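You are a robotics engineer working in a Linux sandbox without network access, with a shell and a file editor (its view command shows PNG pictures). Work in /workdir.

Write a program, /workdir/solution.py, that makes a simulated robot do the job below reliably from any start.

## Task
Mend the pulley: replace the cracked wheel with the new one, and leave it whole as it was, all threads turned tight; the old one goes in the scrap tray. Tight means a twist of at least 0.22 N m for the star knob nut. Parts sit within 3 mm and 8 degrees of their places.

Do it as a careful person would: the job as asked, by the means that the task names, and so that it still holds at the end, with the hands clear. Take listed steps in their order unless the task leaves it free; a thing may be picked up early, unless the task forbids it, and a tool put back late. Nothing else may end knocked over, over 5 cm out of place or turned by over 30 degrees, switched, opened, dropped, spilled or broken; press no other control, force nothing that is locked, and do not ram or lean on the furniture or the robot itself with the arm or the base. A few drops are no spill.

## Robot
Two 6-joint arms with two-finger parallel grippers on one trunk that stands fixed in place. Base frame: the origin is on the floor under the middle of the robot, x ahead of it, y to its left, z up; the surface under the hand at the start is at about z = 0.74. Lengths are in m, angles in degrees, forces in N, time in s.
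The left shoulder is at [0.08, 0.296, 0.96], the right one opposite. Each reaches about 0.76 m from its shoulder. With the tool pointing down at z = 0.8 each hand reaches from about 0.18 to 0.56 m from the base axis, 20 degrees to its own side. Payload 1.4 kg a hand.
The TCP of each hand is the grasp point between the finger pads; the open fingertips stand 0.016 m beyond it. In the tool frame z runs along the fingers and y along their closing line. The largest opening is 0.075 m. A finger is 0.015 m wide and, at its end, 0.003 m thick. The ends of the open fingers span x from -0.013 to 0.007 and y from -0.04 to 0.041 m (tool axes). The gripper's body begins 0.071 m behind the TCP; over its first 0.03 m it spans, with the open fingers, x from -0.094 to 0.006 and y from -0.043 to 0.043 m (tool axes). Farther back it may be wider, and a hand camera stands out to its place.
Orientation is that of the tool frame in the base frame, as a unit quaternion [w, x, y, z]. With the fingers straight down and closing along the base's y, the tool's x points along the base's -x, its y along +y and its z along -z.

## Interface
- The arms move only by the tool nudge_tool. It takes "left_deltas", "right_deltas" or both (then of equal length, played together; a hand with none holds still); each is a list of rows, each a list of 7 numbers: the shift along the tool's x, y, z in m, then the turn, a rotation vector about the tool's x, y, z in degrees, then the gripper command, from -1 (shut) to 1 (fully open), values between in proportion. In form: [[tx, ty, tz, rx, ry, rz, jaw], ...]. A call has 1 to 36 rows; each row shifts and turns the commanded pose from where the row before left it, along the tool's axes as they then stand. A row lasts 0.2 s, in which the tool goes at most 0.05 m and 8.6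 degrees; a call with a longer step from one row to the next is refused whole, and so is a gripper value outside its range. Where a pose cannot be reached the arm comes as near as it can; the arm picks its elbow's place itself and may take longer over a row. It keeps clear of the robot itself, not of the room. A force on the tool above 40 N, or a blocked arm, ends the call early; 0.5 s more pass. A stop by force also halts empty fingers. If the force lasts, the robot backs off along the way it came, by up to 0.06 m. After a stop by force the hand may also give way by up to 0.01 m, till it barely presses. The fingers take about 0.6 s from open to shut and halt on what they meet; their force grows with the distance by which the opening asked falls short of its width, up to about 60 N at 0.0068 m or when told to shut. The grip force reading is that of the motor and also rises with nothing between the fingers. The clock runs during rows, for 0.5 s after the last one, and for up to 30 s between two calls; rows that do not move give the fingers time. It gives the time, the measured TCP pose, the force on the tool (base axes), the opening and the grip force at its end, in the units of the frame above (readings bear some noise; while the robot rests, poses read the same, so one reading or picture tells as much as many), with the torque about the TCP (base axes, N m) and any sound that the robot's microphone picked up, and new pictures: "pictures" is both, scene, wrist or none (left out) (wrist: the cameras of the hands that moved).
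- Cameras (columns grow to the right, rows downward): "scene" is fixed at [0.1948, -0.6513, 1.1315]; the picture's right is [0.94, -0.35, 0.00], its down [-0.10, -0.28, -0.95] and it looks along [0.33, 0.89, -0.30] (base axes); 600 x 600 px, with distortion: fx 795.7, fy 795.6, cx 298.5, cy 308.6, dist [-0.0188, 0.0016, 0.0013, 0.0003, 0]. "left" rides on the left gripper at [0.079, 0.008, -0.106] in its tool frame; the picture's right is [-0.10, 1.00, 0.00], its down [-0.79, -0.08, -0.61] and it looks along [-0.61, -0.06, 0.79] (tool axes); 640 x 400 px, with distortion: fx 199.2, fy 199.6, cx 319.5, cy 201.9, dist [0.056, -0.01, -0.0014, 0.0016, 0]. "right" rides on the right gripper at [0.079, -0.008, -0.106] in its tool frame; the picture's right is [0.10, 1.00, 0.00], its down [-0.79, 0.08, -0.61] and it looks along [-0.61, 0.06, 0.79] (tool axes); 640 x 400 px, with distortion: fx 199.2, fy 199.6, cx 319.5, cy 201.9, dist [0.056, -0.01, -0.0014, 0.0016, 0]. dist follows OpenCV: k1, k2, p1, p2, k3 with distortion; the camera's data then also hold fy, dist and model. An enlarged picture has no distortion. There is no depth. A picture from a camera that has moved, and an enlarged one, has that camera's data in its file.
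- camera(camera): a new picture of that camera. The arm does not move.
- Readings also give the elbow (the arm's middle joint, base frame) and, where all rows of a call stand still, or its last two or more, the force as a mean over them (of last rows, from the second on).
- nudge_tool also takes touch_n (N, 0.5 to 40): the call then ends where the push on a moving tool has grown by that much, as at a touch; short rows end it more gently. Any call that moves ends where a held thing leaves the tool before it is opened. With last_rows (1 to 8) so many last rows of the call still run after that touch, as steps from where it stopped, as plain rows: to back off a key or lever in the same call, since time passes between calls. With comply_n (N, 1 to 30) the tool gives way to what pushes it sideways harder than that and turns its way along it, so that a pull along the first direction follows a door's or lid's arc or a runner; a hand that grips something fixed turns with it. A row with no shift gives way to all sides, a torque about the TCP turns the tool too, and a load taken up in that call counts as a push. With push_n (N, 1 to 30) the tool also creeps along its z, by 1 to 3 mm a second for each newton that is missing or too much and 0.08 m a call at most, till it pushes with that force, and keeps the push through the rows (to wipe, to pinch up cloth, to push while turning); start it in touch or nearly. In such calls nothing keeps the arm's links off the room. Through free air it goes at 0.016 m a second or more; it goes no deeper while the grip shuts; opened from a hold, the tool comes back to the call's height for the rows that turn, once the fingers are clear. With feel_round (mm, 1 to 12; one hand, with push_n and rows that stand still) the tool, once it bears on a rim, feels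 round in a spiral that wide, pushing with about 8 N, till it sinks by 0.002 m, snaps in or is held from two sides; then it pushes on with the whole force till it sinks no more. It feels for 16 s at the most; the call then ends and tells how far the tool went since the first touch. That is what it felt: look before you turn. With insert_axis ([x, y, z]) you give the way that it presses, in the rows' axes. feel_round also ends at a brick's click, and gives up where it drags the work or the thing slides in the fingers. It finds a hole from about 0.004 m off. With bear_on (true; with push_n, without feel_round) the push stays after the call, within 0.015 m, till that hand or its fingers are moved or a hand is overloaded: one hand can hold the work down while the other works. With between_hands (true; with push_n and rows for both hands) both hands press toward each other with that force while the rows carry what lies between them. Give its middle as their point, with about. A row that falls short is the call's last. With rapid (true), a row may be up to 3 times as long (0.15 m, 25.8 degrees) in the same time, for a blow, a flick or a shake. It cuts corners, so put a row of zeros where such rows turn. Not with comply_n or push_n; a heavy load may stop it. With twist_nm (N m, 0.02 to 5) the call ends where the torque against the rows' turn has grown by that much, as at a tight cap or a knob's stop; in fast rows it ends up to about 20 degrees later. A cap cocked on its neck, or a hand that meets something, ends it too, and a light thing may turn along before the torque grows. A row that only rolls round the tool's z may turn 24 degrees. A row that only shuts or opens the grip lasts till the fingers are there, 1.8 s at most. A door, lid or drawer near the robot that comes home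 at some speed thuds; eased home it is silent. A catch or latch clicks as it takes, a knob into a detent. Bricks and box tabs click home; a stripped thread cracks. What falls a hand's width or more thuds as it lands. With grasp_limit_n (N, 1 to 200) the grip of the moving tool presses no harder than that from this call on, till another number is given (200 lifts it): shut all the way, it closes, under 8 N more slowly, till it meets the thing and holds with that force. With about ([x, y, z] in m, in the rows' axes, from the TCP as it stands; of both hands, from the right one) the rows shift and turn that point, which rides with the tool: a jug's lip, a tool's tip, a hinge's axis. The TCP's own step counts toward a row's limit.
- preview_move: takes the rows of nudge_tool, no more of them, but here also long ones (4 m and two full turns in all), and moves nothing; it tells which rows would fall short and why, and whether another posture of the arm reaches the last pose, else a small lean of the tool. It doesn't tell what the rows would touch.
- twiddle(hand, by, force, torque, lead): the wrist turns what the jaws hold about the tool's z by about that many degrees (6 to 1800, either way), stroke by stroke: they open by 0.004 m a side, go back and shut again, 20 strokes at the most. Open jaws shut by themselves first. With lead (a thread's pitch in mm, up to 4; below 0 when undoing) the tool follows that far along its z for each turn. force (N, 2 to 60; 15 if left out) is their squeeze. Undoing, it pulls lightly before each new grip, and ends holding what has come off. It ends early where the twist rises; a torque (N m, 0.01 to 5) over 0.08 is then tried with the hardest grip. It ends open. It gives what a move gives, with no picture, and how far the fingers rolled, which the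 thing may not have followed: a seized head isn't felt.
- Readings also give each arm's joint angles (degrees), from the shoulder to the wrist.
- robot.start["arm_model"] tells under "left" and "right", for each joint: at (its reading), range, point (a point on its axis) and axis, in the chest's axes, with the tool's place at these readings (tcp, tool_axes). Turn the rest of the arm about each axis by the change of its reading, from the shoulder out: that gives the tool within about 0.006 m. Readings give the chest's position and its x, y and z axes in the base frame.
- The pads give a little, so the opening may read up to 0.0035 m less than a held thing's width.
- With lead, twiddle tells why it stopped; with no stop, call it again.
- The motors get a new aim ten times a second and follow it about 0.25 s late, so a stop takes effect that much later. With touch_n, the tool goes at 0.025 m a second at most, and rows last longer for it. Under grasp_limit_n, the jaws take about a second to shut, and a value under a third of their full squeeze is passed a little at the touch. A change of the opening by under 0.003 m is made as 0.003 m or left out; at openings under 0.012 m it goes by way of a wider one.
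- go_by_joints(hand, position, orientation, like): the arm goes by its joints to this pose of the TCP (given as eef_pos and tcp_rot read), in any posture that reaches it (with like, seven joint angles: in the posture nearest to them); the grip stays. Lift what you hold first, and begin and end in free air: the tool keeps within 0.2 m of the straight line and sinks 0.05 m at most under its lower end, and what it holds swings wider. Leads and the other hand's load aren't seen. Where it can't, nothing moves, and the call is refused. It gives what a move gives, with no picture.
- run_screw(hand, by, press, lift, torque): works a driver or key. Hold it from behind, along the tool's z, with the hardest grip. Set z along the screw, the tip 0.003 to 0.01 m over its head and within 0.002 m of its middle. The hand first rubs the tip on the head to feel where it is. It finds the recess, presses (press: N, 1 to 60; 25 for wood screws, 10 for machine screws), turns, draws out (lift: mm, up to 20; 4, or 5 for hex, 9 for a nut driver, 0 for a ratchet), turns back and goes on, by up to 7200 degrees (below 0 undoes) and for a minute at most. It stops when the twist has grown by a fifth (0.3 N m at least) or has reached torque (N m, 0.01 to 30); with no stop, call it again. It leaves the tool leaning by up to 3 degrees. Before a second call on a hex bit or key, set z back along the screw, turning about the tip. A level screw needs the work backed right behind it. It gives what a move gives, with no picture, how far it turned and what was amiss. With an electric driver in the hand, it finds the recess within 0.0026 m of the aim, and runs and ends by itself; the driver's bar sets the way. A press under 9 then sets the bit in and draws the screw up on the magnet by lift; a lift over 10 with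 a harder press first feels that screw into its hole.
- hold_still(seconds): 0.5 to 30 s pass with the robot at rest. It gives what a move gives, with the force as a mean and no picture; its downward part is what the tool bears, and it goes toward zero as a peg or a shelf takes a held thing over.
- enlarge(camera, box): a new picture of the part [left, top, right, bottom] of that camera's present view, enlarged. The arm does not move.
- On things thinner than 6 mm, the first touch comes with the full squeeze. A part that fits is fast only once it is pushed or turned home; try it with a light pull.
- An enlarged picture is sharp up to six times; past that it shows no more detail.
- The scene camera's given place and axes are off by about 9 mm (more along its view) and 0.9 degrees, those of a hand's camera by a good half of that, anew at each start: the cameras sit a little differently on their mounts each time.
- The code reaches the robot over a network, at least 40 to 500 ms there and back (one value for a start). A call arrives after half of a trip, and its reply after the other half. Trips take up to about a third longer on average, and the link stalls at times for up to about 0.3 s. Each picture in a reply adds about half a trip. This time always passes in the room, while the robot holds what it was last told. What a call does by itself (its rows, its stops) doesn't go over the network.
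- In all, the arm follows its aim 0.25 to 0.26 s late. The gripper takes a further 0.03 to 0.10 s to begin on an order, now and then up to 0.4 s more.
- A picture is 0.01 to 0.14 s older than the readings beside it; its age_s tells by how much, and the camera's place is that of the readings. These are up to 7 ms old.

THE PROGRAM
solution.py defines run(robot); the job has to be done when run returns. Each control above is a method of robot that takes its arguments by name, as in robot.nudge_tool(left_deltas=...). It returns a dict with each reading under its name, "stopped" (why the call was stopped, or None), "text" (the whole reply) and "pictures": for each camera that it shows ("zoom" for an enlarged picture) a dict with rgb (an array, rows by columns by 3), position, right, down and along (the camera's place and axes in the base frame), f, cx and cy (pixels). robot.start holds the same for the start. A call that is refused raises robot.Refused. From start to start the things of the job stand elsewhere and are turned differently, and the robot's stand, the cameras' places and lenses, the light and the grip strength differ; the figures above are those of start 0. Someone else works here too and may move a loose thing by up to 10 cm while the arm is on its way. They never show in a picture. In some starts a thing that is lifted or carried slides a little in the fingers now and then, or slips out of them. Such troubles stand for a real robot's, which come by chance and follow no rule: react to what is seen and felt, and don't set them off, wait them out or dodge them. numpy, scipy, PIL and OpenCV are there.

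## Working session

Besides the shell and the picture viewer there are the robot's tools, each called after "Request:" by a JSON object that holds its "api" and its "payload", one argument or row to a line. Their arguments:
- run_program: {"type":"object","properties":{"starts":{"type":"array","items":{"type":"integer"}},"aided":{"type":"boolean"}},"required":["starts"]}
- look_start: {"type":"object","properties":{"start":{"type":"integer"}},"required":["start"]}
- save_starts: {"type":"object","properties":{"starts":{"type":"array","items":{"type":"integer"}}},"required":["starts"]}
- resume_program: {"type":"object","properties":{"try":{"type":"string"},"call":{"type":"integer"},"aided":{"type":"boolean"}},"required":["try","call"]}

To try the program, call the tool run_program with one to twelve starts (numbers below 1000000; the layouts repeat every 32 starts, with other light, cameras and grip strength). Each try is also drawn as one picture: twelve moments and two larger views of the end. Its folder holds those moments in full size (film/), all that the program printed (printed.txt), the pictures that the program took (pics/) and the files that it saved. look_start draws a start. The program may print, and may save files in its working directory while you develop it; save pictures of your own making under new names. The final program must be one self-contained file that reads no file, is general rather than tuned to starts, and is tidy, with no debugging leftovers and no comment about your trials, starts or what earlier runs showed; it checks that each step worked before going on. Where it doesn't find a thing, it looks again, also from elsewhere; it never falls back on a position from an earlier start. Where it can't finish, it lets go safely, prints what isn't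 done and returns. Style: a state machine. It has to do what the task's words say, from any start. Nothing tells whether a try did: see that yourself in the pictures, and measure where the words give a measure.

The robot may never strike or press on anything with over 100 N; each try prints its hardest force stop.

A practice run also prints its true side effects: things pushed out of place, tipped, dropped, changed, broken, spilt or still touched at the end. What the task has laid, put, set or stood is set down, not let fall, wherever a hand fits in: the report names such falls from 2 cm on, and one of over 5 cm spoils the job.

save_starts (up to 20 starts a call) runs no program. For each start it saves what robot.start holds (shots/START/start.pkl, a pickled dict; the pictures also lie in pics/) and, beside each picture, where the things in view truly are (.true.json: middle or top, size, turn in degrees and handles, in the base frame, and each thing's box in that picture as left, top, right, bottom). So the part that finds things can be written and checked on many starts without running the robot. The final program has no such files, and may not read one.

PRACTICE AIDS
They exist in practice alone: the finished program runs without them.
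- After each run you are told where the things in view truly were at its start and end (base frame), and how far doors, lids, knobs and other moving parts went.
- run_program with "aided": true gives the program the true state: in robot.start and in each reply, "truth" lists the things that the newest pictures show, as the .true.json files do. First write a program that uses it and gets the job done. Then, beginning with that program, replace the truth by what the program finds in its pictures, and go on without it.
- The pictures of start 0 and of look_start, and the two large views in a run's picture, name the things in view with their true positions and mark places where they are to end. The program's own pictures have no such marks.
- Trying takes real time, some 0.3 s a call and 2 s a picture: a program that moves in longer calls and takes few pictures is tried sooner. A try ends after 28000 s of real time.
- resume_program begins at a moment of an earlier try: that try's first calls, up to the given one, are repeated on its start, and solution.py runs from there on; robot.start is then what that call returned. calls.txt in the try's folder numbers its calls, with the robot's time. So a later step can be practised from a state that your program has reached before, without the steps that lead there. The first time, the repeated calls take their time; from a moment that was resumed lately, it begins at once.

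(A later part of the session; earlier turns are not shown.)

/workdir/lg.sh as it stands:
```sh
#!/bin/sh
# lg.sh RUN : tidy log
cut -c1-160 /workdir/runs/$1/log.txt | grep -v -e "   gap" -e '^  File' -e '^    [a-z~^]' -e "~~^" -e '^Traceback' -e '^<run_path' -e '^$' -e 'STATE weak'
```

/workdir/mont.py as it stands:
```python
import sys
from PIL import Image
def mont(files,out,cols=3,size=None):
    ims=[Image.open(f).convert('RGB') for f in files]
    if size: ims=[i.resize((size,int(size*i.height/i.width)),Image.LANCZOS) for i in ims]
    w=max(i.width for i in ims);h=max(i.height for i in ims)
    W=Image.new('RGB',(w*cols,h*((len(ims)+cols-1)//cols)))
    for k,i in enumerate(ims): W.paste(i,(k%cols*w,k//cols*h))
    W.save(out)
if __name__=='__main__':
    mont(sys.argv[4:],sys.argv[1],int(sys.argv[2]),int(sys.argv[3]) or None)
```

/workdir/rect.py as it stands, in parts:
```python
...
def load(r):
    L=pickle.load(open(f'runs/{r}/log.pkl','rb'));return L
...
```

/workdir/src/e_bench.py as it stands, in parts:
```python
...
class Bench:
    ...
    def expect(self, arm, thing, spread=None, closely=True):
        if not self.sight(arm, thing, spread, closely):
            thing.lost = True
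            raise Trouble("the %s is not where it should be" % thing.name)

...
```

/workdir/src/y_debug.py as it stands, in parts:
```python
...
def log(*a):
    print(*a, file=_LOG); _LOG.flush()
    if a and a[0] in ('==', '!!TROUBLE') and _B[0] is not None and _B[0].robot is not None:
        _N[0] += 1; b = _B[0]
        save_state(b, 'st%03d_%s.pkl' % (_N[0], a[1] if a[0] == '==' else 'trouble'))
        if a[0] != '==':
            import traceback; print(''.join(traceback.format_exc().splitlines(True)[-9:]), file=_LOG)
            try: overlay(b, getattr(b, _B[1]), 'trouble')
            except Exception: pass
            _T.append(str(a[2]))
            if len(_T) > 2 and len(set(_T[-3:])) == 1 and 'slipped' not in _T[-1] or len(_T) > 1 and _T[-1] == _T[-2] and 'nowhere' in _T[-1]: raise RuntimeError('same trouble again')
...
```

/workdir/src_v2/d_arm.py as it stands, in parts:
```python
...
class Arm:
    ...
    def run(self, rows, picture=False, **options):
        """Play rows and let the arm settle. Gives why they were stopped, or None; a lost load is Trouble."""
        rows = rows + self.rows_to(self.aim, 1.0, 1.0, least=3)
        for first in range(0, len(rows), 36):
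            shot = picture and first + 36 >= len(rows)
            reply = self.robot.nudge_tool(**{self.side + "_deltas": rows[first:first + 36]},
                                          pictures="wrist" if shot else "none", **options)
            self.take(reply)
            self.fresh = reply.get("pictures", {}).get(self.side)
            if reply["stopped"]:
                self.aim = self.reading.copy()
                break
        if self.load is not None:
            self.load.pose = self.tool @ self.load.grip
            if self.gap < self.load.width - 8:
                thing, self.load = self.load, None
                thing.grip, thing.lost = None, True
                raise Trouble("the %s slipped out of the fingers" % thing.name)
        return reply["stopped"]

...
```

```bash
cd /workdir && ls runs/026_start19 | head -60; ls runs/026_start19/pics | wc -l; df -h . | tail -1; nproc; free -g
```

```text
calls.txt
exc.pkl
film
film.png
log.txt
o005_trouble.png
o008_trouble.png
o014_trouble.png
o017_trouble.png
o020_trouble.png
o021_exc.png
pics
printed.txt
solution.py
spot1.args
spot1.pkl
spot10.args
spot10.pkl
spot11.args
spot11.pkl
spot12.args
spot12.pkl
spot13.args
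spot13.pkl
spot14.args
spot14.pkl
spot15.args
spot15.pkl
spot16.args
spot16.pkl
spot17.args
spot17.pkl
spot18.args
spot18.pkl
spot19.args
spot19.pkl
spot2.args
spot2.pkl
spot20.args
spot20.pkl
spot21.args
spot21.pkl
spot3.args
spot3.pkl
spot4.args
spot4.pkl
spot5.args
spot5.pkl
spot6.args
spot6.pkl
spot7.args
spot7.pkl
spot8.args
spot8.pkl
spot9.args
spot9.pkl
st001_SURVEY.pkl
st002_KNOBS_OFF.pkl
st003_STRIP.pkl
st004_trouble.pkl
472
/dev/vda        252G  3.2G   79G   4% /
2
               total        used        free      shared  buff/cache   available
Mem:               3           0           3           0           0           3
Swap:              0           0           0
```

```bash
cd /workdir && for d in runs/026_*; do echo "$d: $(./lg.sh ${d#runs/} | awk '/== REBUILD/{f=1} f&&/^pick/{printf "\n   %s %s:",$2,$3} f&&/held up/{printf " %s",$3} f&&/TROUBLE/{printf " TROUBLE"}')"; done; sed -n 1,3p runs/026_start19/calls.txt | cut -c1-300; grep -n "STATE" runs/026_start19/log.txt | tail -22 | head -12
```

```text
runs/026_start0: 
runs/026_start1: 
runs/026_start11: 
runs/026_start16: 
runs/026_start18: 
   new wheel:
   spacer 1:
   cover left:
   washer 1: 9.5 10.1 9.8 10.3 10.5 10.4 10.4 10.5 10.3 9.9 10.5 10.4
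   washer 2:
   knob 1: 1.7 2.3 2.3 2.2 2.3 2.5 2.1 2.3 2.2 2.2 2.1 2.4 0.3
   knob 2: 0.2
runs/026_start19: 
   new wheel:
   spacer 1:
   cover left:
   washer 1: 9.5 9.6 9.8 10.0 9.1 9.3 1.8 2.9 TROUBLE
   washer 1: TROUBLE
   washer 1: TROUBLE
runs/026_start2: 
   new wheel: TROUBLE
   new wheel:
   spacer 1:
   cover left: TROUBLE
   cover left: TROUBLE
   washer 2:
   cover left:
   cover left: TROUBLE
   cover left:
   washer 1: 9.5 10.4 10.6 10.8 10.7 10.7 10.0 10.8 10.7 10.9 10.1 10.8
   washer 2:
   knob 1: 0.9
   knob 2: 0.4
runs/026_start21: 
runs/026_start25: 
runs/026_start29: 
   new wheel:
   spacer 1:
   cover left:
   washer 1: 10.1 10.6 10.4 10.7 10.4 10.6 10.7 10.6 10.7 10.6 10.7 10.4
   washer 2: 10.4 10.1 10.6 10.5 10.3 10.5 10.5 10.5 10.3 10.6 10.4 10.6
   knob 1: 0.6
   knob 2: 0.7
runs/026_start6: 
runs/026_start9: 
1 4.1 s nudge_tool
2 7.5 s nudge_tool
3 9.2 s nudge_tool
235:STATE spot9.pkl call 272 t 662 cpu 49
252:STATE spot10.pkl call 296 t 717 cpu 59
256:STATE spot11.pkl call 298 t 726 cpu 63
275:STATE spot12.pkl call 322 t 778 cpu 69
285:STATE spot13.pkl call 324 t 786 cpu 73
291:STATE st010_STRIP.pkl call 324 t 786 cpu 74
339:STATE st011_SCRAP.pkl call 402 t 928 cpu 78
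359:STATE st012_REBUILD.pkl call 432 t 985 cpu 81
460:STATE st013_trouble.pkl call 592 t 1228 cpu 89
472:STATE st015_RECOVER.pkl call 592 t 1228 cpu 90
474:STATE spot14.pkl call 602 t 1245 cpu 90
484:STATE spot15.pkl call 604 t 1253 cpu 94
```

```bash
cd /workdir && ./lg.sh 026_start29 | awk '/== REBUILD/{f=1} f&&/^pick washer 1/{g=1} g' | grep -v sight | head -75 | cut -c1-130
```

```text
pick washer 1 left merit 10.0 heading 6 tilt 14
   at [ 0.04  0.08  0.39 -0.14  0.02 -0.06] F [-0.5  0.   2.3]
   gripped 0.83 [-0.19  0.57  0.    0.01 -0.4   0.  ]
   load 0.74 74 [-0.14 38.47 73.97] change [ 0.    0.36 -0.12 -0.8   0.37 -0.01] TRUE [ 0. 38. 74.] t0
   load 0.72 146 [-1.16 35.91 64.66] change [ 0.07 -0.04  0.09  0.28  0.36 -0.  ] TRUE [-1. 36. 65.] t1
   down [ 2.13 36.41 57.31] F [ 1.  -0.2  1. ] strain [-1.2   4.38 -4.41]
   down [ 2.29 36.77 57.07] F [ 0.9 -0.6  5.2] strain [ -3.06   4.08 -12.01]
   load 0.79 146 [ 2.39 36.08 57.49] change [ 0.16 -0.16  0.23  1.01  2.29  0.02] TRUE [ 3. 36. 57.] t1
   held up 10.1 miss [ -3.5    0.66 -10.54] aside [0. 0. 0.]
   load 0.78 146 [ 2.52 36.18 57.62] change [ 0.06  0.06  0.05  0.25  0.03 -0.  ] TRUE [ 3. 36. 57.] t2
   held up 10.6 miss [ -3.55   0.59 -10.66] aside [0. 0. 0.]
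   down [ 2.53 36.04 57.4 ] F [ 1.  -0.4  6.6] strain [ -3.03   4.79 -15.51]
   load 0.81 146 [ 2.56 36.12 57.56] change [-0.02 -0.02 -0.01 -0.05  0.17 -0.  ] TRUE [ 3. 36. 57.] t2
   held up 10.4 miss [ -3.59   0.62 -10.61] aside [0. 0. 0.]
   load 0.81 146 [ 2.58 36.1  57.58] change [ 0.01 -0.01  0.01  0.06 -0.15  0.  ] TRUE [ 3. 36. 57.] t3
   held up 10.7 miss [ -3.64   0.64 -10.63] aside [0. 0. 0.]
   down [ 2.63 35.9  57.35] F [-1.  -0.3  6.3] strain [ -2.89   5.34 -19.41]
   load 0.82 146 [ 2.69 36.11 57.6 ] change [ 0.    0.02 -0.01 -0.08  0.22 -0.  ] TRUE [ 3. 36. 57.] t3
   held up 10.4 miss [ -3.67   0.61 -10.63] aside [0. 0. 0.]
   load 0.79 146 [ 2.73 36.09 57.61] change [ 0.   -0.    0.    0.08 -0.07  0.  ] TRUE [ 3. 36. 57.] t3
   held up 10.6 miss [ -3.68   0.62 -10.65] aside [0. 0. 0.]
   load 0.80 146 [ 2.75 36.1  57.61] change [ 0.    0.01 -0.    0.01 -0.02  0.  ] TRUE [ 3. 36. 57.] t3
   held up 10.7 miss [ -3.7    0.61 -10.64] aside [0. 0. 0.]
   down [ 2.8  36.08 57.56] F [-1.2 -0.6  6.5] strain [ -3.04   5.04 -21.51]
   load 0.80 146 [ 2.81 36.09 57.59] change [-0.    0.   -0.   -0.01  0.05 -0.  ] TRUE [ 3. 36. 57.] t2
   held up 10.6 miss [ -3.72   0.61 -10.64] aside [0. 0. 0.]
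   load 0.80 146 [ 2.84 36.1  57.61] change [ 0.    0.01 -0.    0.06  0.04 -0.  ] TRUE [ 3. 36. 57.] t2
   held up 10.7 miss [ -3.73   0.61 -10.65] aside [0. 0. 0.]
   load 0.79 146 [ 2.88 36.1  57.58] change [-0.01 -0.01 -0.    0.18 -0.07  0.  ] TRUE [ 3. 36. 57.] t2
   held up 10.6 miss [ -3.75   0.63 -10.63] aside [0. 0. 0.]
   load 0.82 146 [ 2.9  36.11 57.61] change [-0.   -0.01  0.   -0.01  0.01 -0.  ] TRUE [ 3. 36. 57.] t2
   held up 10.7 miss [ -3.73   0.62 -10.66] aside [0. 0. 0.]
   down [ 2.94 35.92 57.39] F [-0.8 -0.5  8.3] strain [ -3.09   4.7  -21.51]
   load 0.77 146 [ 3.   36.07 57.59] change [ 0.01  0.    0.01  0.11 -0.08  0.  ] TRUE [ 3. 36. 57.] t2
   held up 10.4 miss [ -3.82   0.66 -10.64] aside [0. 0. 0.]
   load 0.74 74 [-1.3  36.44 67.77] change [-0.28  0.05 -0.34 -1.83 -2.47  0.  ] TRUE [-1. 36. 68.] t2
   load 0.79 146 [-0.73 36.12 63.38] change [ 0.28 -0.1   0.33  1.15  2.75 -0.  ] TRUE [ 0. 36. 63.] t1
   down [ 0.69 36.14 57.8 ] F [ 0.  -0.1 -0.8] strain [-0.34  3.67 -5.61]
   down [ 0.31 36.44 51.36] F [-0.3 -0.4 -0.1] strain [-0.97  3.29 -7.11]
   down [-0.8  36.67 47.43] F [0.5 0.5 2.4] strain [-0.32  4.21 -9.07]
   down [-0.79 36.66 47.33] F [0.4 0.4 3. ] strain [ -0.29   4.18 -11.97]
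   down [-0.82 36.68 47.16] F [ 0.1 -0.4  5.6] strain [ -0.27   4.05 -14.77]
   seated [ 0.24  0.1  -0.36 -0.5  -0.42 -0.  ]
pick washer 2 left merit 10.0 heading 14 tilt 14
   at [-0.45 -0.38  0.47 -0.01  0.18  0.08] F [-0.8 -0.1  3.5]
   gripped 0.88 [ 0.09  0.25  0.    0.08 -0.75  0.  ]
   load 0.93 72 [  0.17 -35.53  74.19] change [ 0.15  0.24  0.04 -1.24  1.61  0.  ] TRUE [  1. -36.  74.] t1
   load 0.87 140 [ -0.6  -36.95  65.44] change [ 0.15 -0.14  0.22  1.65  0.8  -0.03] TRUE [  0. -37.  65.] t1
   down [  1.05 -39.56  57.54] F [ 1.8 -0.1  0.8] strain [-0.42  4.42 -5.7 ]
   down [  0.96 -39.66  57.3 ] F [ 3.2 -1.1  6. ] strain [ -1.35   5.78 -13.3 ]
   load 0.87 138 [  1.25 -39.63  57.45] change [ 0.04  0.02  0.03  0.57 -0.3   0.01] TRUE [  1. -40.  57.] t3
   held up 10.4 miss [ -1.79   2.86 -10.52] aside [0. 0. 0.]
   down [  1.49 -39.26  57.08] F [-0.4 -0.5  6.3] strain [ -1.87   5.93 -19.2 ]
   load 0.89 138 [  1.36 -39.67  57.39] change [ 0.01  0.01 -0.    0.13 -0.02  0.  ] TRUE [  1. -40.  57.] t2
   held up 10.1 miss [ -1.88   2.9  -10.46] aside [0. 0. 0.]
   load 0.91 138 [  1.38 -39.7   57.42] change [-0.   -0.   -0.    0.09 -0.05  0.  ] TRUE [  2. -40.  57.] t2
   held up 10.6 miss [ -1.89   2.92 -10.48] aside [0. 0. 0.]
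   load 0.88 138 [  1.42 -39.72  57.41] change [ 0.    0.01  0.   -0.08  0.04  0.  ] TRUE [  2. -40.  57.] t2
   held up 10.5 miss [ -1.91   2.92 -10.47] aside [0. 0. 0.]
   down [  1.55 -39.95  57.24] F [-1.   0.2  5.4] strain [ -1.58   6.12 -21.3 ]
   load 0.88 138 [  1.53 -39.74  57.33] change [ 0.01 -0.    0.01  0.04  0.02 -0.  ] TRUE [  2. -40.  57.] t2
   held up 10.3 miss [ -2.02   2.94 -10.42] aside [0. 0. 0.]
   load 0.90 138 [  1.62 -39.78  57.39] change [ 0.   -0.01  0.01 -0.    0.04 -0.  ] TRUE [  2. -40.  57.] t2
   held up 10.5 miss [ -2.1    2.99 -10.45] aside [0. 0. 0.]
   load 0.89 138 [  1.69 -39.8   57.4 ] change [-0.01  0.01 -0.01 -0.04 -0.02  0.  ] TRUE [  2. -40.  57.] t2
   held up 10.5 miss [ -2.15   3.01 -10.46] aside [0. 0. 0.]
   load 0.89 138 [  1.75 -39.81  57.4 ] change [ 0.   -0.01  0.01  0.06  0.03 -0.  ] TRUE [  2. -40.  57.] t2
   held up 10.5 miss [ -2.18   3.01 -10.46] aside [0. 0. 0.]
   down [  1.86 -39.79  57.26] F [ 0.  -0.7  7.2] strain [ -1.83   5.93 -21.2 ]
   load 0.90 140 [  1.91 -39.82  57.41] change [ 0.01  0.04 -0.01  0.22 -0.05  0.  ] TRUE [  2. -40.  57.] t2
   held up 10.3 miss [ -2.27   3.02 -10.49] aside [0. 0. 0.]
   load 0.91 138 [  2.06 -39.89  57.45] change [ 0.   -0.03  0.02 -0.21  0.14 -0.  ] TRUE [  2. -40.  57.] t2
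   held up 10.6 miss [ -2.39   3.07 -10.51] aside [0. 0. 0.]
   load 0.90 138 [  2.13 -39.9   57.43] change [-0.01 -0.   -0.   -0.09  0.05 -0.  ] TRUE [  2. -40.  57.] t2
   held up 10.4 miss [ -2.46   3.08 -10.5 ] aside [0. 0. 0.]
```

```bash
cd /workdir && ./lg.sh 026_start18 | awk '/== KNOBS_ON/{f=1} f' | grep -v sight | head -50 | cut -c1-130
```

```text
== KNOBS_ON
STATE st006_KNOBS_ON.pkl call 542 t 973 cpu 33
pick knob 1 left merit 10.0 heading -14 tilt 14
   at [ 0.8   0.4   0.74 -0.04 -0.06 -0.02] F [-0.7  0.1  0.7]
   gripped 0.85 [-0.26  0.13 -0.03  0.47  1.24  0.22]
   load 0.87 101 [ 4.27 38.12 72.93] change [-0.15 -0.02 -0.18  0.44  0.85  0.36] TRUE [ 5.  38.  72.5] t1
   load 0.91 200 [ 0.9  35.02 63.42] change [ 0.04  0.14  0.13  0.07 -0.55 -0.07] TRUE [ 1.  35.  63.5] t2
   down [ 1.74 35.01 57.33] F [-1.4  0.8  0.3] strain [-3.44 -3.24 -2.32]
   down [ 1.88 35.14 57.04] F [ 0.9 -0.6  4. ] strain [-4.48 -2.98 -5.99]
   down [ 1.77 34.96 56.79] F [ 0.3 -0.4  3.5] strain [-5.29 -2.52 -9.35]
   down [ 1.58 34.93 56.61] F [1.8 0.  8. ] strain [ -5.81  -2.07 -12.48]
   load 0.85 200 [ 1.83 34.6  57.29] change [ 0.01 -0.03 -0.01 -0.13 -0.03  0.05] TRUE [ 2.  35.  57.5] t2
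   held up 1.7 miss [-1.32  0.98 -2.33] aside [0. 0. 0.]
   down [ 1.78 34.72 57.29] F [-2.  -0.1  4.6] strain [ -6.63  -1.61 -14.41]
   load 0.84 200 [ 1.87 34.59 57.3 ] change [-0.01  0.02 -0.    0.09  0.03  0.02] TRUE [ 2.  35.  57.5] t2
   held up 2.3 miss [-1.32  0.97 -2.35] aside [0. 0. 0.]
   load 0.85 200 [ 1.85 34.65 57.19] change [-0.02  0.03 -0.    0.19  0.05  0.1 ] TRUE [ 2.  35.  57.5] t1
   held up 2.3 miss [-1.35  0.95 -2.26] aside [0. 0. 0.]
   down [ 1.86 34.64 57.14] F [ 1.4 -0.8  7.3] strain [ -6.53  -1.14 -14.38]
   load 0.83 200 [ 1.93 34.63 57.2 ] change [ 0.02 -0.03 -0.   -0.22 -0.06 -0.07] TRUE [ 2.  35.  57.5] t1
   held up 2.2 miss [-1.4   0.92 -2.27] aside [0. 0. 0.]
   load 0.84 200 [ 1.95 34.64 57.21] change [-0.01  0.01 -0.    0.11  0.04  0.  ] TRUE [ 2.  35.  57.5] t1
   held up 2.3 miss [-1.39  0.94 -2.28] aside [0. 0. 0.]
   load 0.85 200 [ 1.99 34.61 57.27] change [ 0.01 -0.01  0.   -0.11 -0.05 -0.02] TRUE [ 2.  35.  57.5] t1
   held up 2.5 miss [-1.4   0.94 -2.32] aside [0. 0. 0.]
   down [ 2.28 34.65 57.03] F [ 1.3 -1.   6.5] strain [ -6.24  -0.59 -12.18]
   load 0.85 200 [ 2.03 34.63 57.19] change [-0.    0.    0.    0.04  0.01 -0.02] TRUE [ 2.  35.  57.5] t1
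   held up 2.1 miss [-1.46  0.92 -2.26] aside [0. 0. 0.]
   load 0.83 200 [ 2.05 34.67 57.28] change [-0.03  0.04 -0.    0.18  0.12  0.12] TRUE [ 2.  35.  57.5] t2
   held up 2.3 miss [-1.43  0.92 -2.33] aside [0. 0. 0.]
   down [ 2.26 34.83 57.19] F [-1.9  0.4  4.8] strain [ -6.4   -1.18 -12.1 ]
   load 0.83 200 [ 2.1  34.7  57.25] change [ 0.02 -0.03  0.   -0.17 -0.09 -0.04] TRUE [ 2.  35.  57.5] t1
   held up 2.2 miss [-1.5   0.87 -2.3 ] aside [0. 0. 0.]
   down [ 2.13 34.77 57.11] F [-1.6  0.9  4.8] strain [ -6.41  -1.08 -13.86]
   load 0.84 200 [ 2.09 34.7  57.23] change [-0.01  0.02 -0.    0.13  0.03  0.04] TRUE [ 2.  35.  57.5] t1
   held up 2.2 miss [-1.5   0.84 -2.28] aside [0. 0. 0.]
   down [ 2.09 34.65 57.07] F [-1.1  1.2  5.1] strain [ -6.45  -1.05 -15.6 ]
   load 0.84 200 [ 2.15 34.68 57.26] change [ 0.    0.    0.   -0.02  0.01 -0.05] TRUE [ 3.  35.  57.5] t1
   held up 2.1 miss [-1.51  0.85 -2.3 ] aside [0. 0. 0.]
   load 0.83 200 [ 2.16 34.66 57.26] change [ 0.01 -0.01 -0.   -0.08 -0.02 -0.03] TRUE [ 3.  35.  57.5] t1
   held up 2.4 miss [-1.52  0.87 -2.31] aside [0. 0. 0.]
   stroke -120 False Tz 0.05 rise -0.5 F [-2.1  0.1  4. ]
   pull 11.0 [-0.8  0.   0. ]
   block 0.86 [-0.74  0.41  0.22  0.2   1.13  0.15]
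   load 0.89 101 [ 4.4  40.19 71.42] change [-0.06 -0.09 -0.12  0.1   0.69  0.08] TRUE [ 5.  40.  71.5] t1
   load 0.89 200 [ 0.49 35.61 61.32] change [ 0.04  0.1   0.12 -0.07 -0.64 -0.05] TRUE [ 1.  36.  61.5] t2
   down [ 1.65 34.99 58.35] F [-0.3  0.  -0.4] strain [-2.82 -4.53 -0.03]
   down [ 1.8  35.17 56.59] F [-2.5  0.5  0.5] strain [-3.47 -4.42 -2.87]
   down [-0.32 35.93 55.51] F [-2.7  0.4  0.3] strain [-2.27 -5.06 -4.78]
   down [-0.32 35.99 55.22] F [-3.4  0.9  3.6] strain [-1.72 -5.59 -7.48]
```

```bash
cd /workdir && for d in runs/026_* runs/025_* runs/02[1-4]_*; do echo "$d: $(grep -h -e DROP -e TROUBLE -e '!! call' $d/log.txt 2>/dev/null| cut -c1-110 | tr '\n' '|' | sed 's/!!TROUBLE//g; s/   */ /g; s/slipped out of the fingers/SLIP/g; s/is not where it should be/GONE/g' | cut -c1-700)"; done; python3 - <<'E'
import json,glob
names={}
for f in sorted(glob.glob('/workdir/shots/*/pics/*scene.true.json')):
    d=json.load(open(f))
    th=d['things'] if isinstance(d,dict) else d
    for t in th: names.setdefault(t['name'],[]).append(t)
for k,v in names.items(): print(k,len(v),str(v[0])[:200])
E
```

```text
runs/026_start0: WITH DROPS| DROP cracked wheel row 3 of 8| SCRAP the cracked wheel SLIP| RECOVER something is in the way of the cracked wheel| RECOVER the left hand could not rise| RECOVER the left hand could not rise| RECOVER the left hand could not rise| log('', state.name, trouble)|
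runs/026_start1: WITH DROPS| !! call 213 stopped in row 9 (left hand): the held thing left the tool; the commanded pose is now the measu| STRIP the washer 1 SLIP| DROP washer 2 row 0 of 7| STRIP the washer 2 SLIP| DROP washer 2 row 14 of 21| RECOVER the washer 2 SLIP| SCRAP there is no room for the cracked wheel| SCRAP there is no room for the cracked wheel| SCRAP there is no room for the cracked wheel| log('', state.name, trouble)|
runs/026_start11:  STRIP the knob 1 GONE| STRIP the cover cannot be reached| STRIP the cover cannot be reached| STRIP the cover cannot be reached| log('', state.name, trouble)|
runs/026_start16: WITH DROPS| DROP knob 2 row 7 of 10| KNOBS_OFF the knob 2 SLIP| DROP washer 1 row 3 of 12| STRIP the washer 1 SLIP| RECOVER the washer 1 is nowhere to be seen| RECOVER the washer 1 is nowhere to be seen| log('', state.name, trouble)|
runs/026_start18: 
runs/026_start19: WITH DROPS| DROP washer 1 row 3 of 12| STRIP the washer 1 SLIP| DROP knob 1 row 3 of 6| RECOVER the knob 1 SLIP| REBUILD the washer 1 GONE| RECOVER the washer 1 GONE| RECOVER the washer 1 GONE| log('', state.name, trouble)|
runs/026_start2: WITH DROPS| DROP cracked wheel row 4 of 12| SCRAP the cracked wheel SLIP| REBUILD the new wheel GONE| DROP cover row 2 of 17| REBUILD the cover SLIP| !! call 542 stopped in row 8 (left hand): the held thing left the tool; the commanded pose is now the measu| RECOVER the cover SLIP| !! call 623 stopped in row 4 (left hand): the held thing left the tool; the commanded pose is now the measu| REBUILD the cover SLIP|
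runs/026_start21:  SCRAP there is no room for the cracked wheel| SCRAP there is no room for the cracked wheel| SCRAP there is no room for the cracked wheel| log('', state.name, trouble)|
runs/026_start25: WITH DROPS| SURVEY the right hand does not see the block| SURVEY the right hand does not see the block| SURVEY the right hand does not see the block| log('', state.name, trouble)|
runs/026_start29: 
runs/026_start6: WITH DROPS| SCRAP there is no room for the cracked wheel| SCRAP there is no room for the cracked wheel| SCRAP there is no room for the cracked wheel| log('', state.name, trouble)|
runs/026_start9:  SCRAP there is no room for the cracked wheel| SCRAP there is no room for the cracked wheel| SCRAP there is no room for the cracked wheel| log('', state.name, trouble)|
runs/025_start0:  STRIP something is in the way of the cover| RECOVER something is in the way of the cover| SCRAP the cracked wheel GONE| RECOVER the cracked wheel is nowhere to be seen| RECOVER the cracked wheel is nowhere to be seen| RECOVER the cracked wheel is nowhere to be seen| RECOVER the cracked wheel is nowhere to be seen| RECOVER the cracked wheel is nowhere to be seen| RECOVER the cracked wheel is nowhere to be seen| RECOVER the cracked wheel is nowhere to be seen|
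runs/025_start5:  !! call 244 stopped in row 5 (left hand): the held thing left the tool; the commanded pose is now the measu| STRIP the cover SLIP| SCRAP the cracked wheel GONE| RECOVER the cracked wheel is nowhere to be seen| RECOVER the cracked wheel is nowhere to be seen| RECOVER the cracked wheel is nowhere to be seen| RECOVER the cracked wheel is nowhere to be seen| RECOVER the cracked wheel is nowhere to be seen| RECOVER the cracked wheel is nowhere to be seen| RECOVER the cracked wheel is nowhere to be seen|
runs/021_start3: 
runs/022_start3:  !! call 724 stopped in row 6 (left hand): the torque grew by the amount asked; the commanded pose is now th| !! call 860 stopped in row 4 (left hand): the torque grew by the amount asked; the commanded pose is now th|
runs/023_start0:  SCRAP -23 is not a number from 0 to 640| SCRAP -23 is not a number from 0 to 640| SCRAP -23 is not a number from 0 to 640| SCRAP -23 is not a number from 0 to 640| SCRAP the cracked wheel GONE| SCRAP -23 is not a number from 0 to 640| SCRAP -23 is not a number from 0 to 640| SCRAP the cracked wheel GONE|
runs/023_start11:  KNOBS_OFF the knob 1 GONE| RECOVER the knob 1 is nowhere to be seen| KNOBS_OFF the knob 1 GONE| KNOBS_OFF the knob 1 GONE| KNOBS_OFF the knob 1 GONE| KNOBS_OFF the knob 1 GONE| KNOBS_OFF the knob 1 GONE| KNOBS_OFF the knob 1 GONE|
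runs/023_start18:  !! call 296 stopped in row 10 (left hand): the held thing left the tool; the commanded pose is now the meas| STRIP the cover SLIP| SCRAP -23 is not a number from 0 to 640| SCRAP -23 is not a number from 0 to 640| SCRAP -23 is not a number from 0 to 640| !! call 473 stopped in row 5 (right hand): the held thing left the tool; the commanded pose is now the meas| SCRAP the cracked wheel SLIP| SCRAP -23 is not a number from 0 to 640| SCRAP -23 is not a number from 0 to 640| SCRAP -23 is not a number from 0 to 640| SCRAP -23 is not a number from 0 to 640|
runs/023_start5:  SCRAP the cracked wheel does not lift| RECOVER something is in the way of the cracked wheel| RECOVER the cracked wheel GONE| SCRAP the fingers missed the cracked wheel| SCRAP the cracked wheel GONE| SCRAP the fingers missed the cracked wheel| SCRAP the cracked wheel GONE| !! call 520 stopped in row 30 (right hand): the arm was blocked (hand on something outside); the commanded | SCRAP the right hand was stopped on its way|
runs/024_start11: 
small black wheel 32 {'name': 'small black wheel', 'centre': [0.505, 0.134, 0.768], 'size': [0.046, 0.045, 0.02], 'yaw': -90.0, 'tilt': 0, 'foot_top_z': [0.758, 0.778], 'box': [278, 389, 318, 418]}
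new wheel 32 {'name': 'new wheel', 'centre': [0.485, 0.005, 0.759], 'size': [0.058, 0.057, 0.02], 'yaw': -90.0, 'tilt': 0, 'foot_top_z': [0.749, 0.769], 'box': [297, 441, 356, 487]}
pulley block cover 32 {'name': 'pulley block cover', 'centre': [0.505, 0.17, 0.793], 'size': [0.14, 0.048, 0.005], 'yaw': -90.0, 'tilt': 0, 'foot_top_z': [0.791, 0.796], 'box': [252, 349, 326, 396]}
thick washer 64 {'name': 'thick washer', 'centre': [0.505, 0.206, 0.798], 'size': [0.026, 0.025, 0.004], 'yaw': -90.0, 'tilt': 0, 'foot_top_z': [0.796, 0.8], 'box': [266, 352, 287, 361]}
brass spacer 7 {'name': 'brass spacer', 'centre': [0.505, 0.134, 0.784], 'size': [0.022, 0.021, 0.012], 'yaw': -90.0, 'tilt': 0, 'foot_top_z': [0.778, 0.79], 'box': [290, 394, 307, 397]}
star knob nut 64 {'name': 'star knob nut', 'centre': [0.505, 0.206, 0.81], 'size': [0.036, 0.036, 0.021], 'yaw': -90.0, 'tilt': 0, 'foot_top_z': [0.8, 0.821], 'box': [262, 333, 291, 357]}
cracked wheel 32 {'name': 'cracked wheel', 'centre': [0.505, 0.206, 0.768], 'size': [0.058, 0.057, 0.02], 'yaw': -90.0, 'tilt': 0, 'foot_top_z': [0.758, 0.778], 'box': [253, 366, 281, 396]}
scrap 32 {'name': 'scrap', 'top': [0.515, -0.12, 0.753], 'size': [0.104, 0.104], 'yaw': -90.0}
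pulley block base 32 {'name': 'pulley block base', 'centre': [0.505, 0.17, 0.778], 'size': [0.14, 0.048, 0.057], 'yaw': -90.0, 'tilt': 0, 'foot_top_z': [0.749, 0.806], 'box': [252, 385, 326, 431]}
pulley project board 32 {'name': 'pulley project board', 'centre': [0.55, 0.17, 0.749], 'size': [0.78, 0.32, 0.019], 'yaw': -90.0, 'tilt': 0, 'foot_top_z': [0.74, 0.759], 'box': [132, 300, 610, 621]}
scrap tray 32 {'name': 'scrap tray', 'centre': [0.515, -0.12, 0.761], 'size': [0.11, 0.11, 0.025], 'yaw': -90.0, 'tilt': 0, 'foot_top_z': [0.749, 0.774], 'box': [335, 468, 503, 577]}
```

```bash
cd /workdir && ls shots/9/pics; python3 mont.py /tmp/m.png 3 1500 shots/9/pics/*_left.png shots/1/pics/*_left.png shots/6/pics/*_right.png shots/9/pics/*scene.png shots/1/pics/*scene.png shots/6/pics/*scene.png
```

```text
000_left.json
000_left.png
000_left.true.json
000_right.json
000_right.png
000_right.true.json
000_scene.json
000_scene.png
000_scene.true.json
```

View /tmp/m.png

```text
read_image /tmp/m.png failed: ret.returncode=1, ret.stderr=b'convert: the picture is 4500x3000 pixels; each side may be at most 4096\n'
```

```bash
cd /workdir && python3 mont.py /tmp/m.png 3 560 shots/9/pics/*_left.png shots/1/pics/*_left.png shots/6/pics/*_right.png shots/9/pics/*scene.png shots/1/pics/*scene.png shots/6/pics/*scene.png
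```

```text
(no output)
```

View /tmp/m.png

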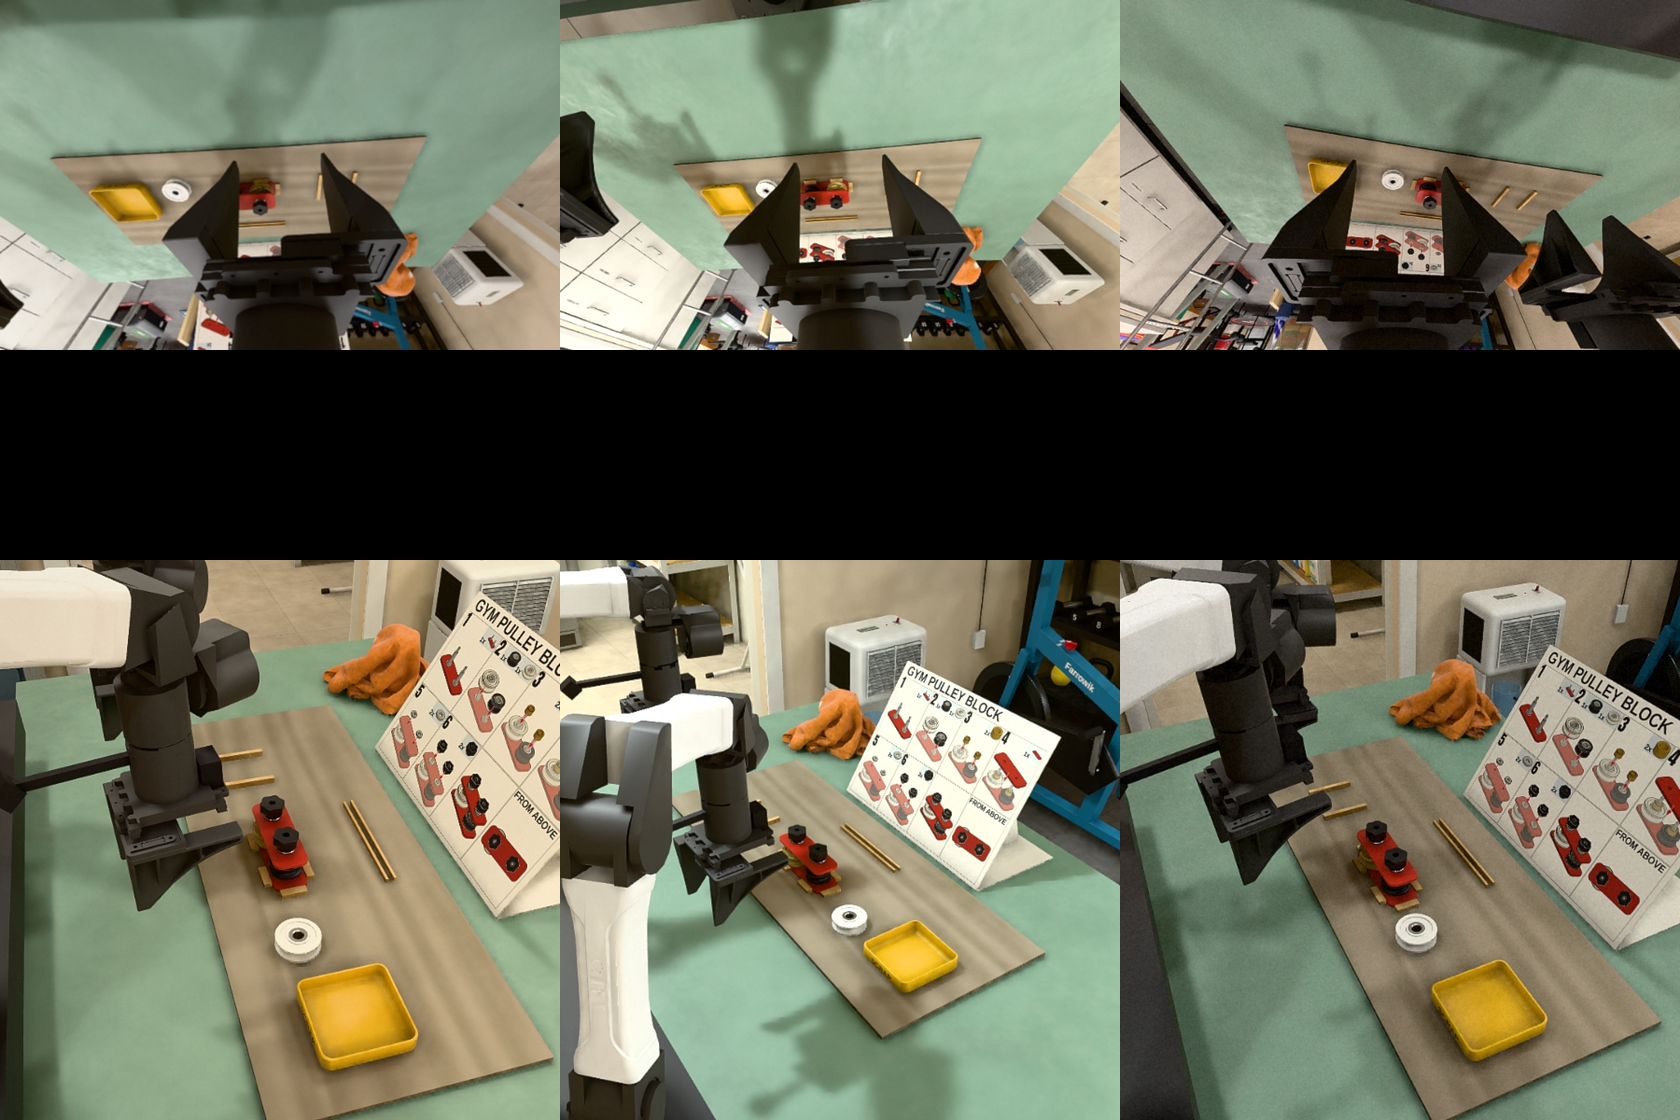

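```bash
cd /workdir && cat runs/027_start0/log.txt | cut -c1-600 | head -40; ls *.py | tr '\n' ' '
```

```text
time: 39.4
left_eef_pos: [0.5417, 0.2283, 0.9028]
left_tcp_rot: [0.065, 0.087, 0.994, -0.004]
left_ft_force: [-6.7, 1.4, -1.1]
left_ft_torque: [-0.04, -0.12, 0.03]
left_finger_gap: 0.0751
left_grip_force: 0.0
left_joint angles: [8.6, 64.2, 0.0, 23.0, 85.3, 90.0, -1.4]
left_elbow: [0.315, 0.2619, 1.0749]
left hand out of reach, approached as far as the arm can: row 6 (row 6: joint 4 at its end (1 is at the shoulder); short by 0.004 m and 0.0 degrees)
right_eef_pos: [0.1598, -0.4676, 0.9]
right_tcp_rot: [-0.004, 0.462, 0.887, 0.001]
right_ft_force: [0.6, 0.3, -0.2]
right_ft_torque: [0.01, 0.05, -0.03]
right_finger_gap: 0.0751
right_grip_force: 0.1
right_joint angles: [-58.4, -3.8, 0.0, 126.9, 57.3, 90.2, -3.3]
right_elbow: [0.0612, -0.3021, 1.223]
left joints allow a turn about the tool's z of: [120.0, -120.0]
chest position: [0.0003, -0.0, 0.96]
chest axes: [[1.0, 0.0, -0.0001], [0.0, 1.0 None [138.66   2.48   1.5    1.     7.26   0.04]
time: 42.7
left_eef_pos: [0.4783, 0.233, 0.8913]
left_tcp_rot: [0.05, 0.086, 0.995, -0.004]
left_ft_force: [0.6, -0.4, 0.1]
left_mean force: [5.6, -0.48, 0.84]
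left_ft_torque: [0.0, 0.01, -0.01]
left_finger_gap: 0.0751
left_grip_force: 0.2
left_joint angles: [9.1, 40.9, 0.0, 68.6, 64.9, 90.0, -0.8]
left_elbow: [0.25, 0.2691, 1.16]
right_eef_pos: [0.1598, -0.4676, 0.9]
right_tcp_rot: [-0.004, 0.462, 0.887, 0.001]
right_ft_force: [0.2, 1.3, 0.0]
right_mean force: [0.01, 0.62, -0.35]
right_ft_torqu None [142.06  -2.22  13.     0.85   5.54  -0.09] [478.45 233.95 891.3 ]
dev1.py exp.py exp_full.py exp_mix.py exp_prev.py kin.py lib0.py mont.py off.py plot.py rect.py solution.py summ.py t1.py t10.py t11.py t2.py t20.py t21.py t22.py t23.py t24.py t25.py t26.py t27.py t28.py t29.py t3.py t30.py t31.py t32.py t4.py t5.py t6.py t7.py t8.py t9.py 
```

```bash
cd /workdir && ./lg.sh 026_start19 | sed -n 400,476p | grep -v candidate | cut -c1-140; python3 mont.py /tmp/m.png 1 1280 runs/026_start19/o017_trouble.png
```

```text
STATE st013_trouble.pkl call 592 t 1228 cpu 89
== RECOVER
STATE st015_RECOVER.pkl call 592 t 1228 cpu 90
   on stud? 0.15 174 [-2.39 36.34 45.75] TRUE [56. 18.  2.] t180
STATE spot14.pkl call 602 t 1245 cpu 90
STATE spot15.pkl call 604 t 1253 cpu 94
STATE spot16.pkl call 606 t 1262 cpu 98
STATE spot17.pkl call 609 t 1270 cpu 100
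STATE spot18.pkl call 611 t 1279 cpu 105
STATE spot19.pkl call 613 t 1285 cpu 107
   found washer 1 0.81 [55.5  17.67  2.  ] [ 0. -0.  1.] TRUE [56. 18.  2.] t180
   sight washer 1 0.75 59 [55.39 18.38  0.  ] lean 0.0 TRUE [56. 18.  2.] t180
   sight knob 1 0.85 119 [-82.96 116.54  -0.01] lean 0.0 TRUE [-83.  117.   -0.5] t0
   sight knob 2 0.93 119 [-81.02  41.01  -0.01] lean 0.0 TRUE [-81.   41.   -0.5] t0
lay out washer 1 cost 0.11 lean 0 -> 0 [-76. -20.   0.]
pick washer 1 left merit 9.0 heading -0 tilt 20
   sight washer 1 0.00 0 [55.39 18.38  0.  ] lean 0.0 TRUE [56. 18.  2.] t180
   sight washer 1 0.00 0 [55.39 18.38  0.  ] lean 0.0 TRUE [56. 18.  2.] t180
!!TROUBLE RECOVER the washer 1 is not where it should be
STATE st016_trouble.pkl call 619 t 1305 cpu 110
== RECOVER
STATE st018_RECOVER.pkl call 619 t 1305 cpu 111
   on stud? 0.19 172 [-2.11 36.87 45.72] TRUE [56. 18.  2.] t180
STATE spot20.pkl call 629 t 1322 cpu 111
STATE spot21.pkl call 631 t 1328 cpu 113
   found washer 1 0.75 [55.8  18.08  2.  ] [ 0. -0.  1.] TRUE [56. 18.  2.] t180
   sight washer 1 0.76 58 [55.44 18.77  0.  ] lean 0.0 TRUE [56. 18.  2.] t180
   sight knob 1 0.82 119 [-82.97 116.68  -0.01] lean 0.0 TRUE [-83.  117.   -0.5] t0
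   sight knob 2 0.88 119 [-81.1   41.21  -0.01] lean 0.0 TRUE [-81.   41.   -0.5] t0
lay out washer 1 cost 0.11 lean 0 -> 0 [-76. -20.   0.]
pick washer 1 left merit 9.0 heading -0 tilt 20
   sight washer 1 0.00 0 [55.44 18.77  0.  ] lean 0.0 TRUE [56. 18.  2.] t180
   sight washer 1 0.00 0 [55.44 18.77  0.  ] lean 0.0 TRUE [56. 18.  2.] t180
!!TROUBLE RECOVER the washer 1 is not where it should be
STATE st019_trouble.pkl call 637 t 1347 cpu 117
```

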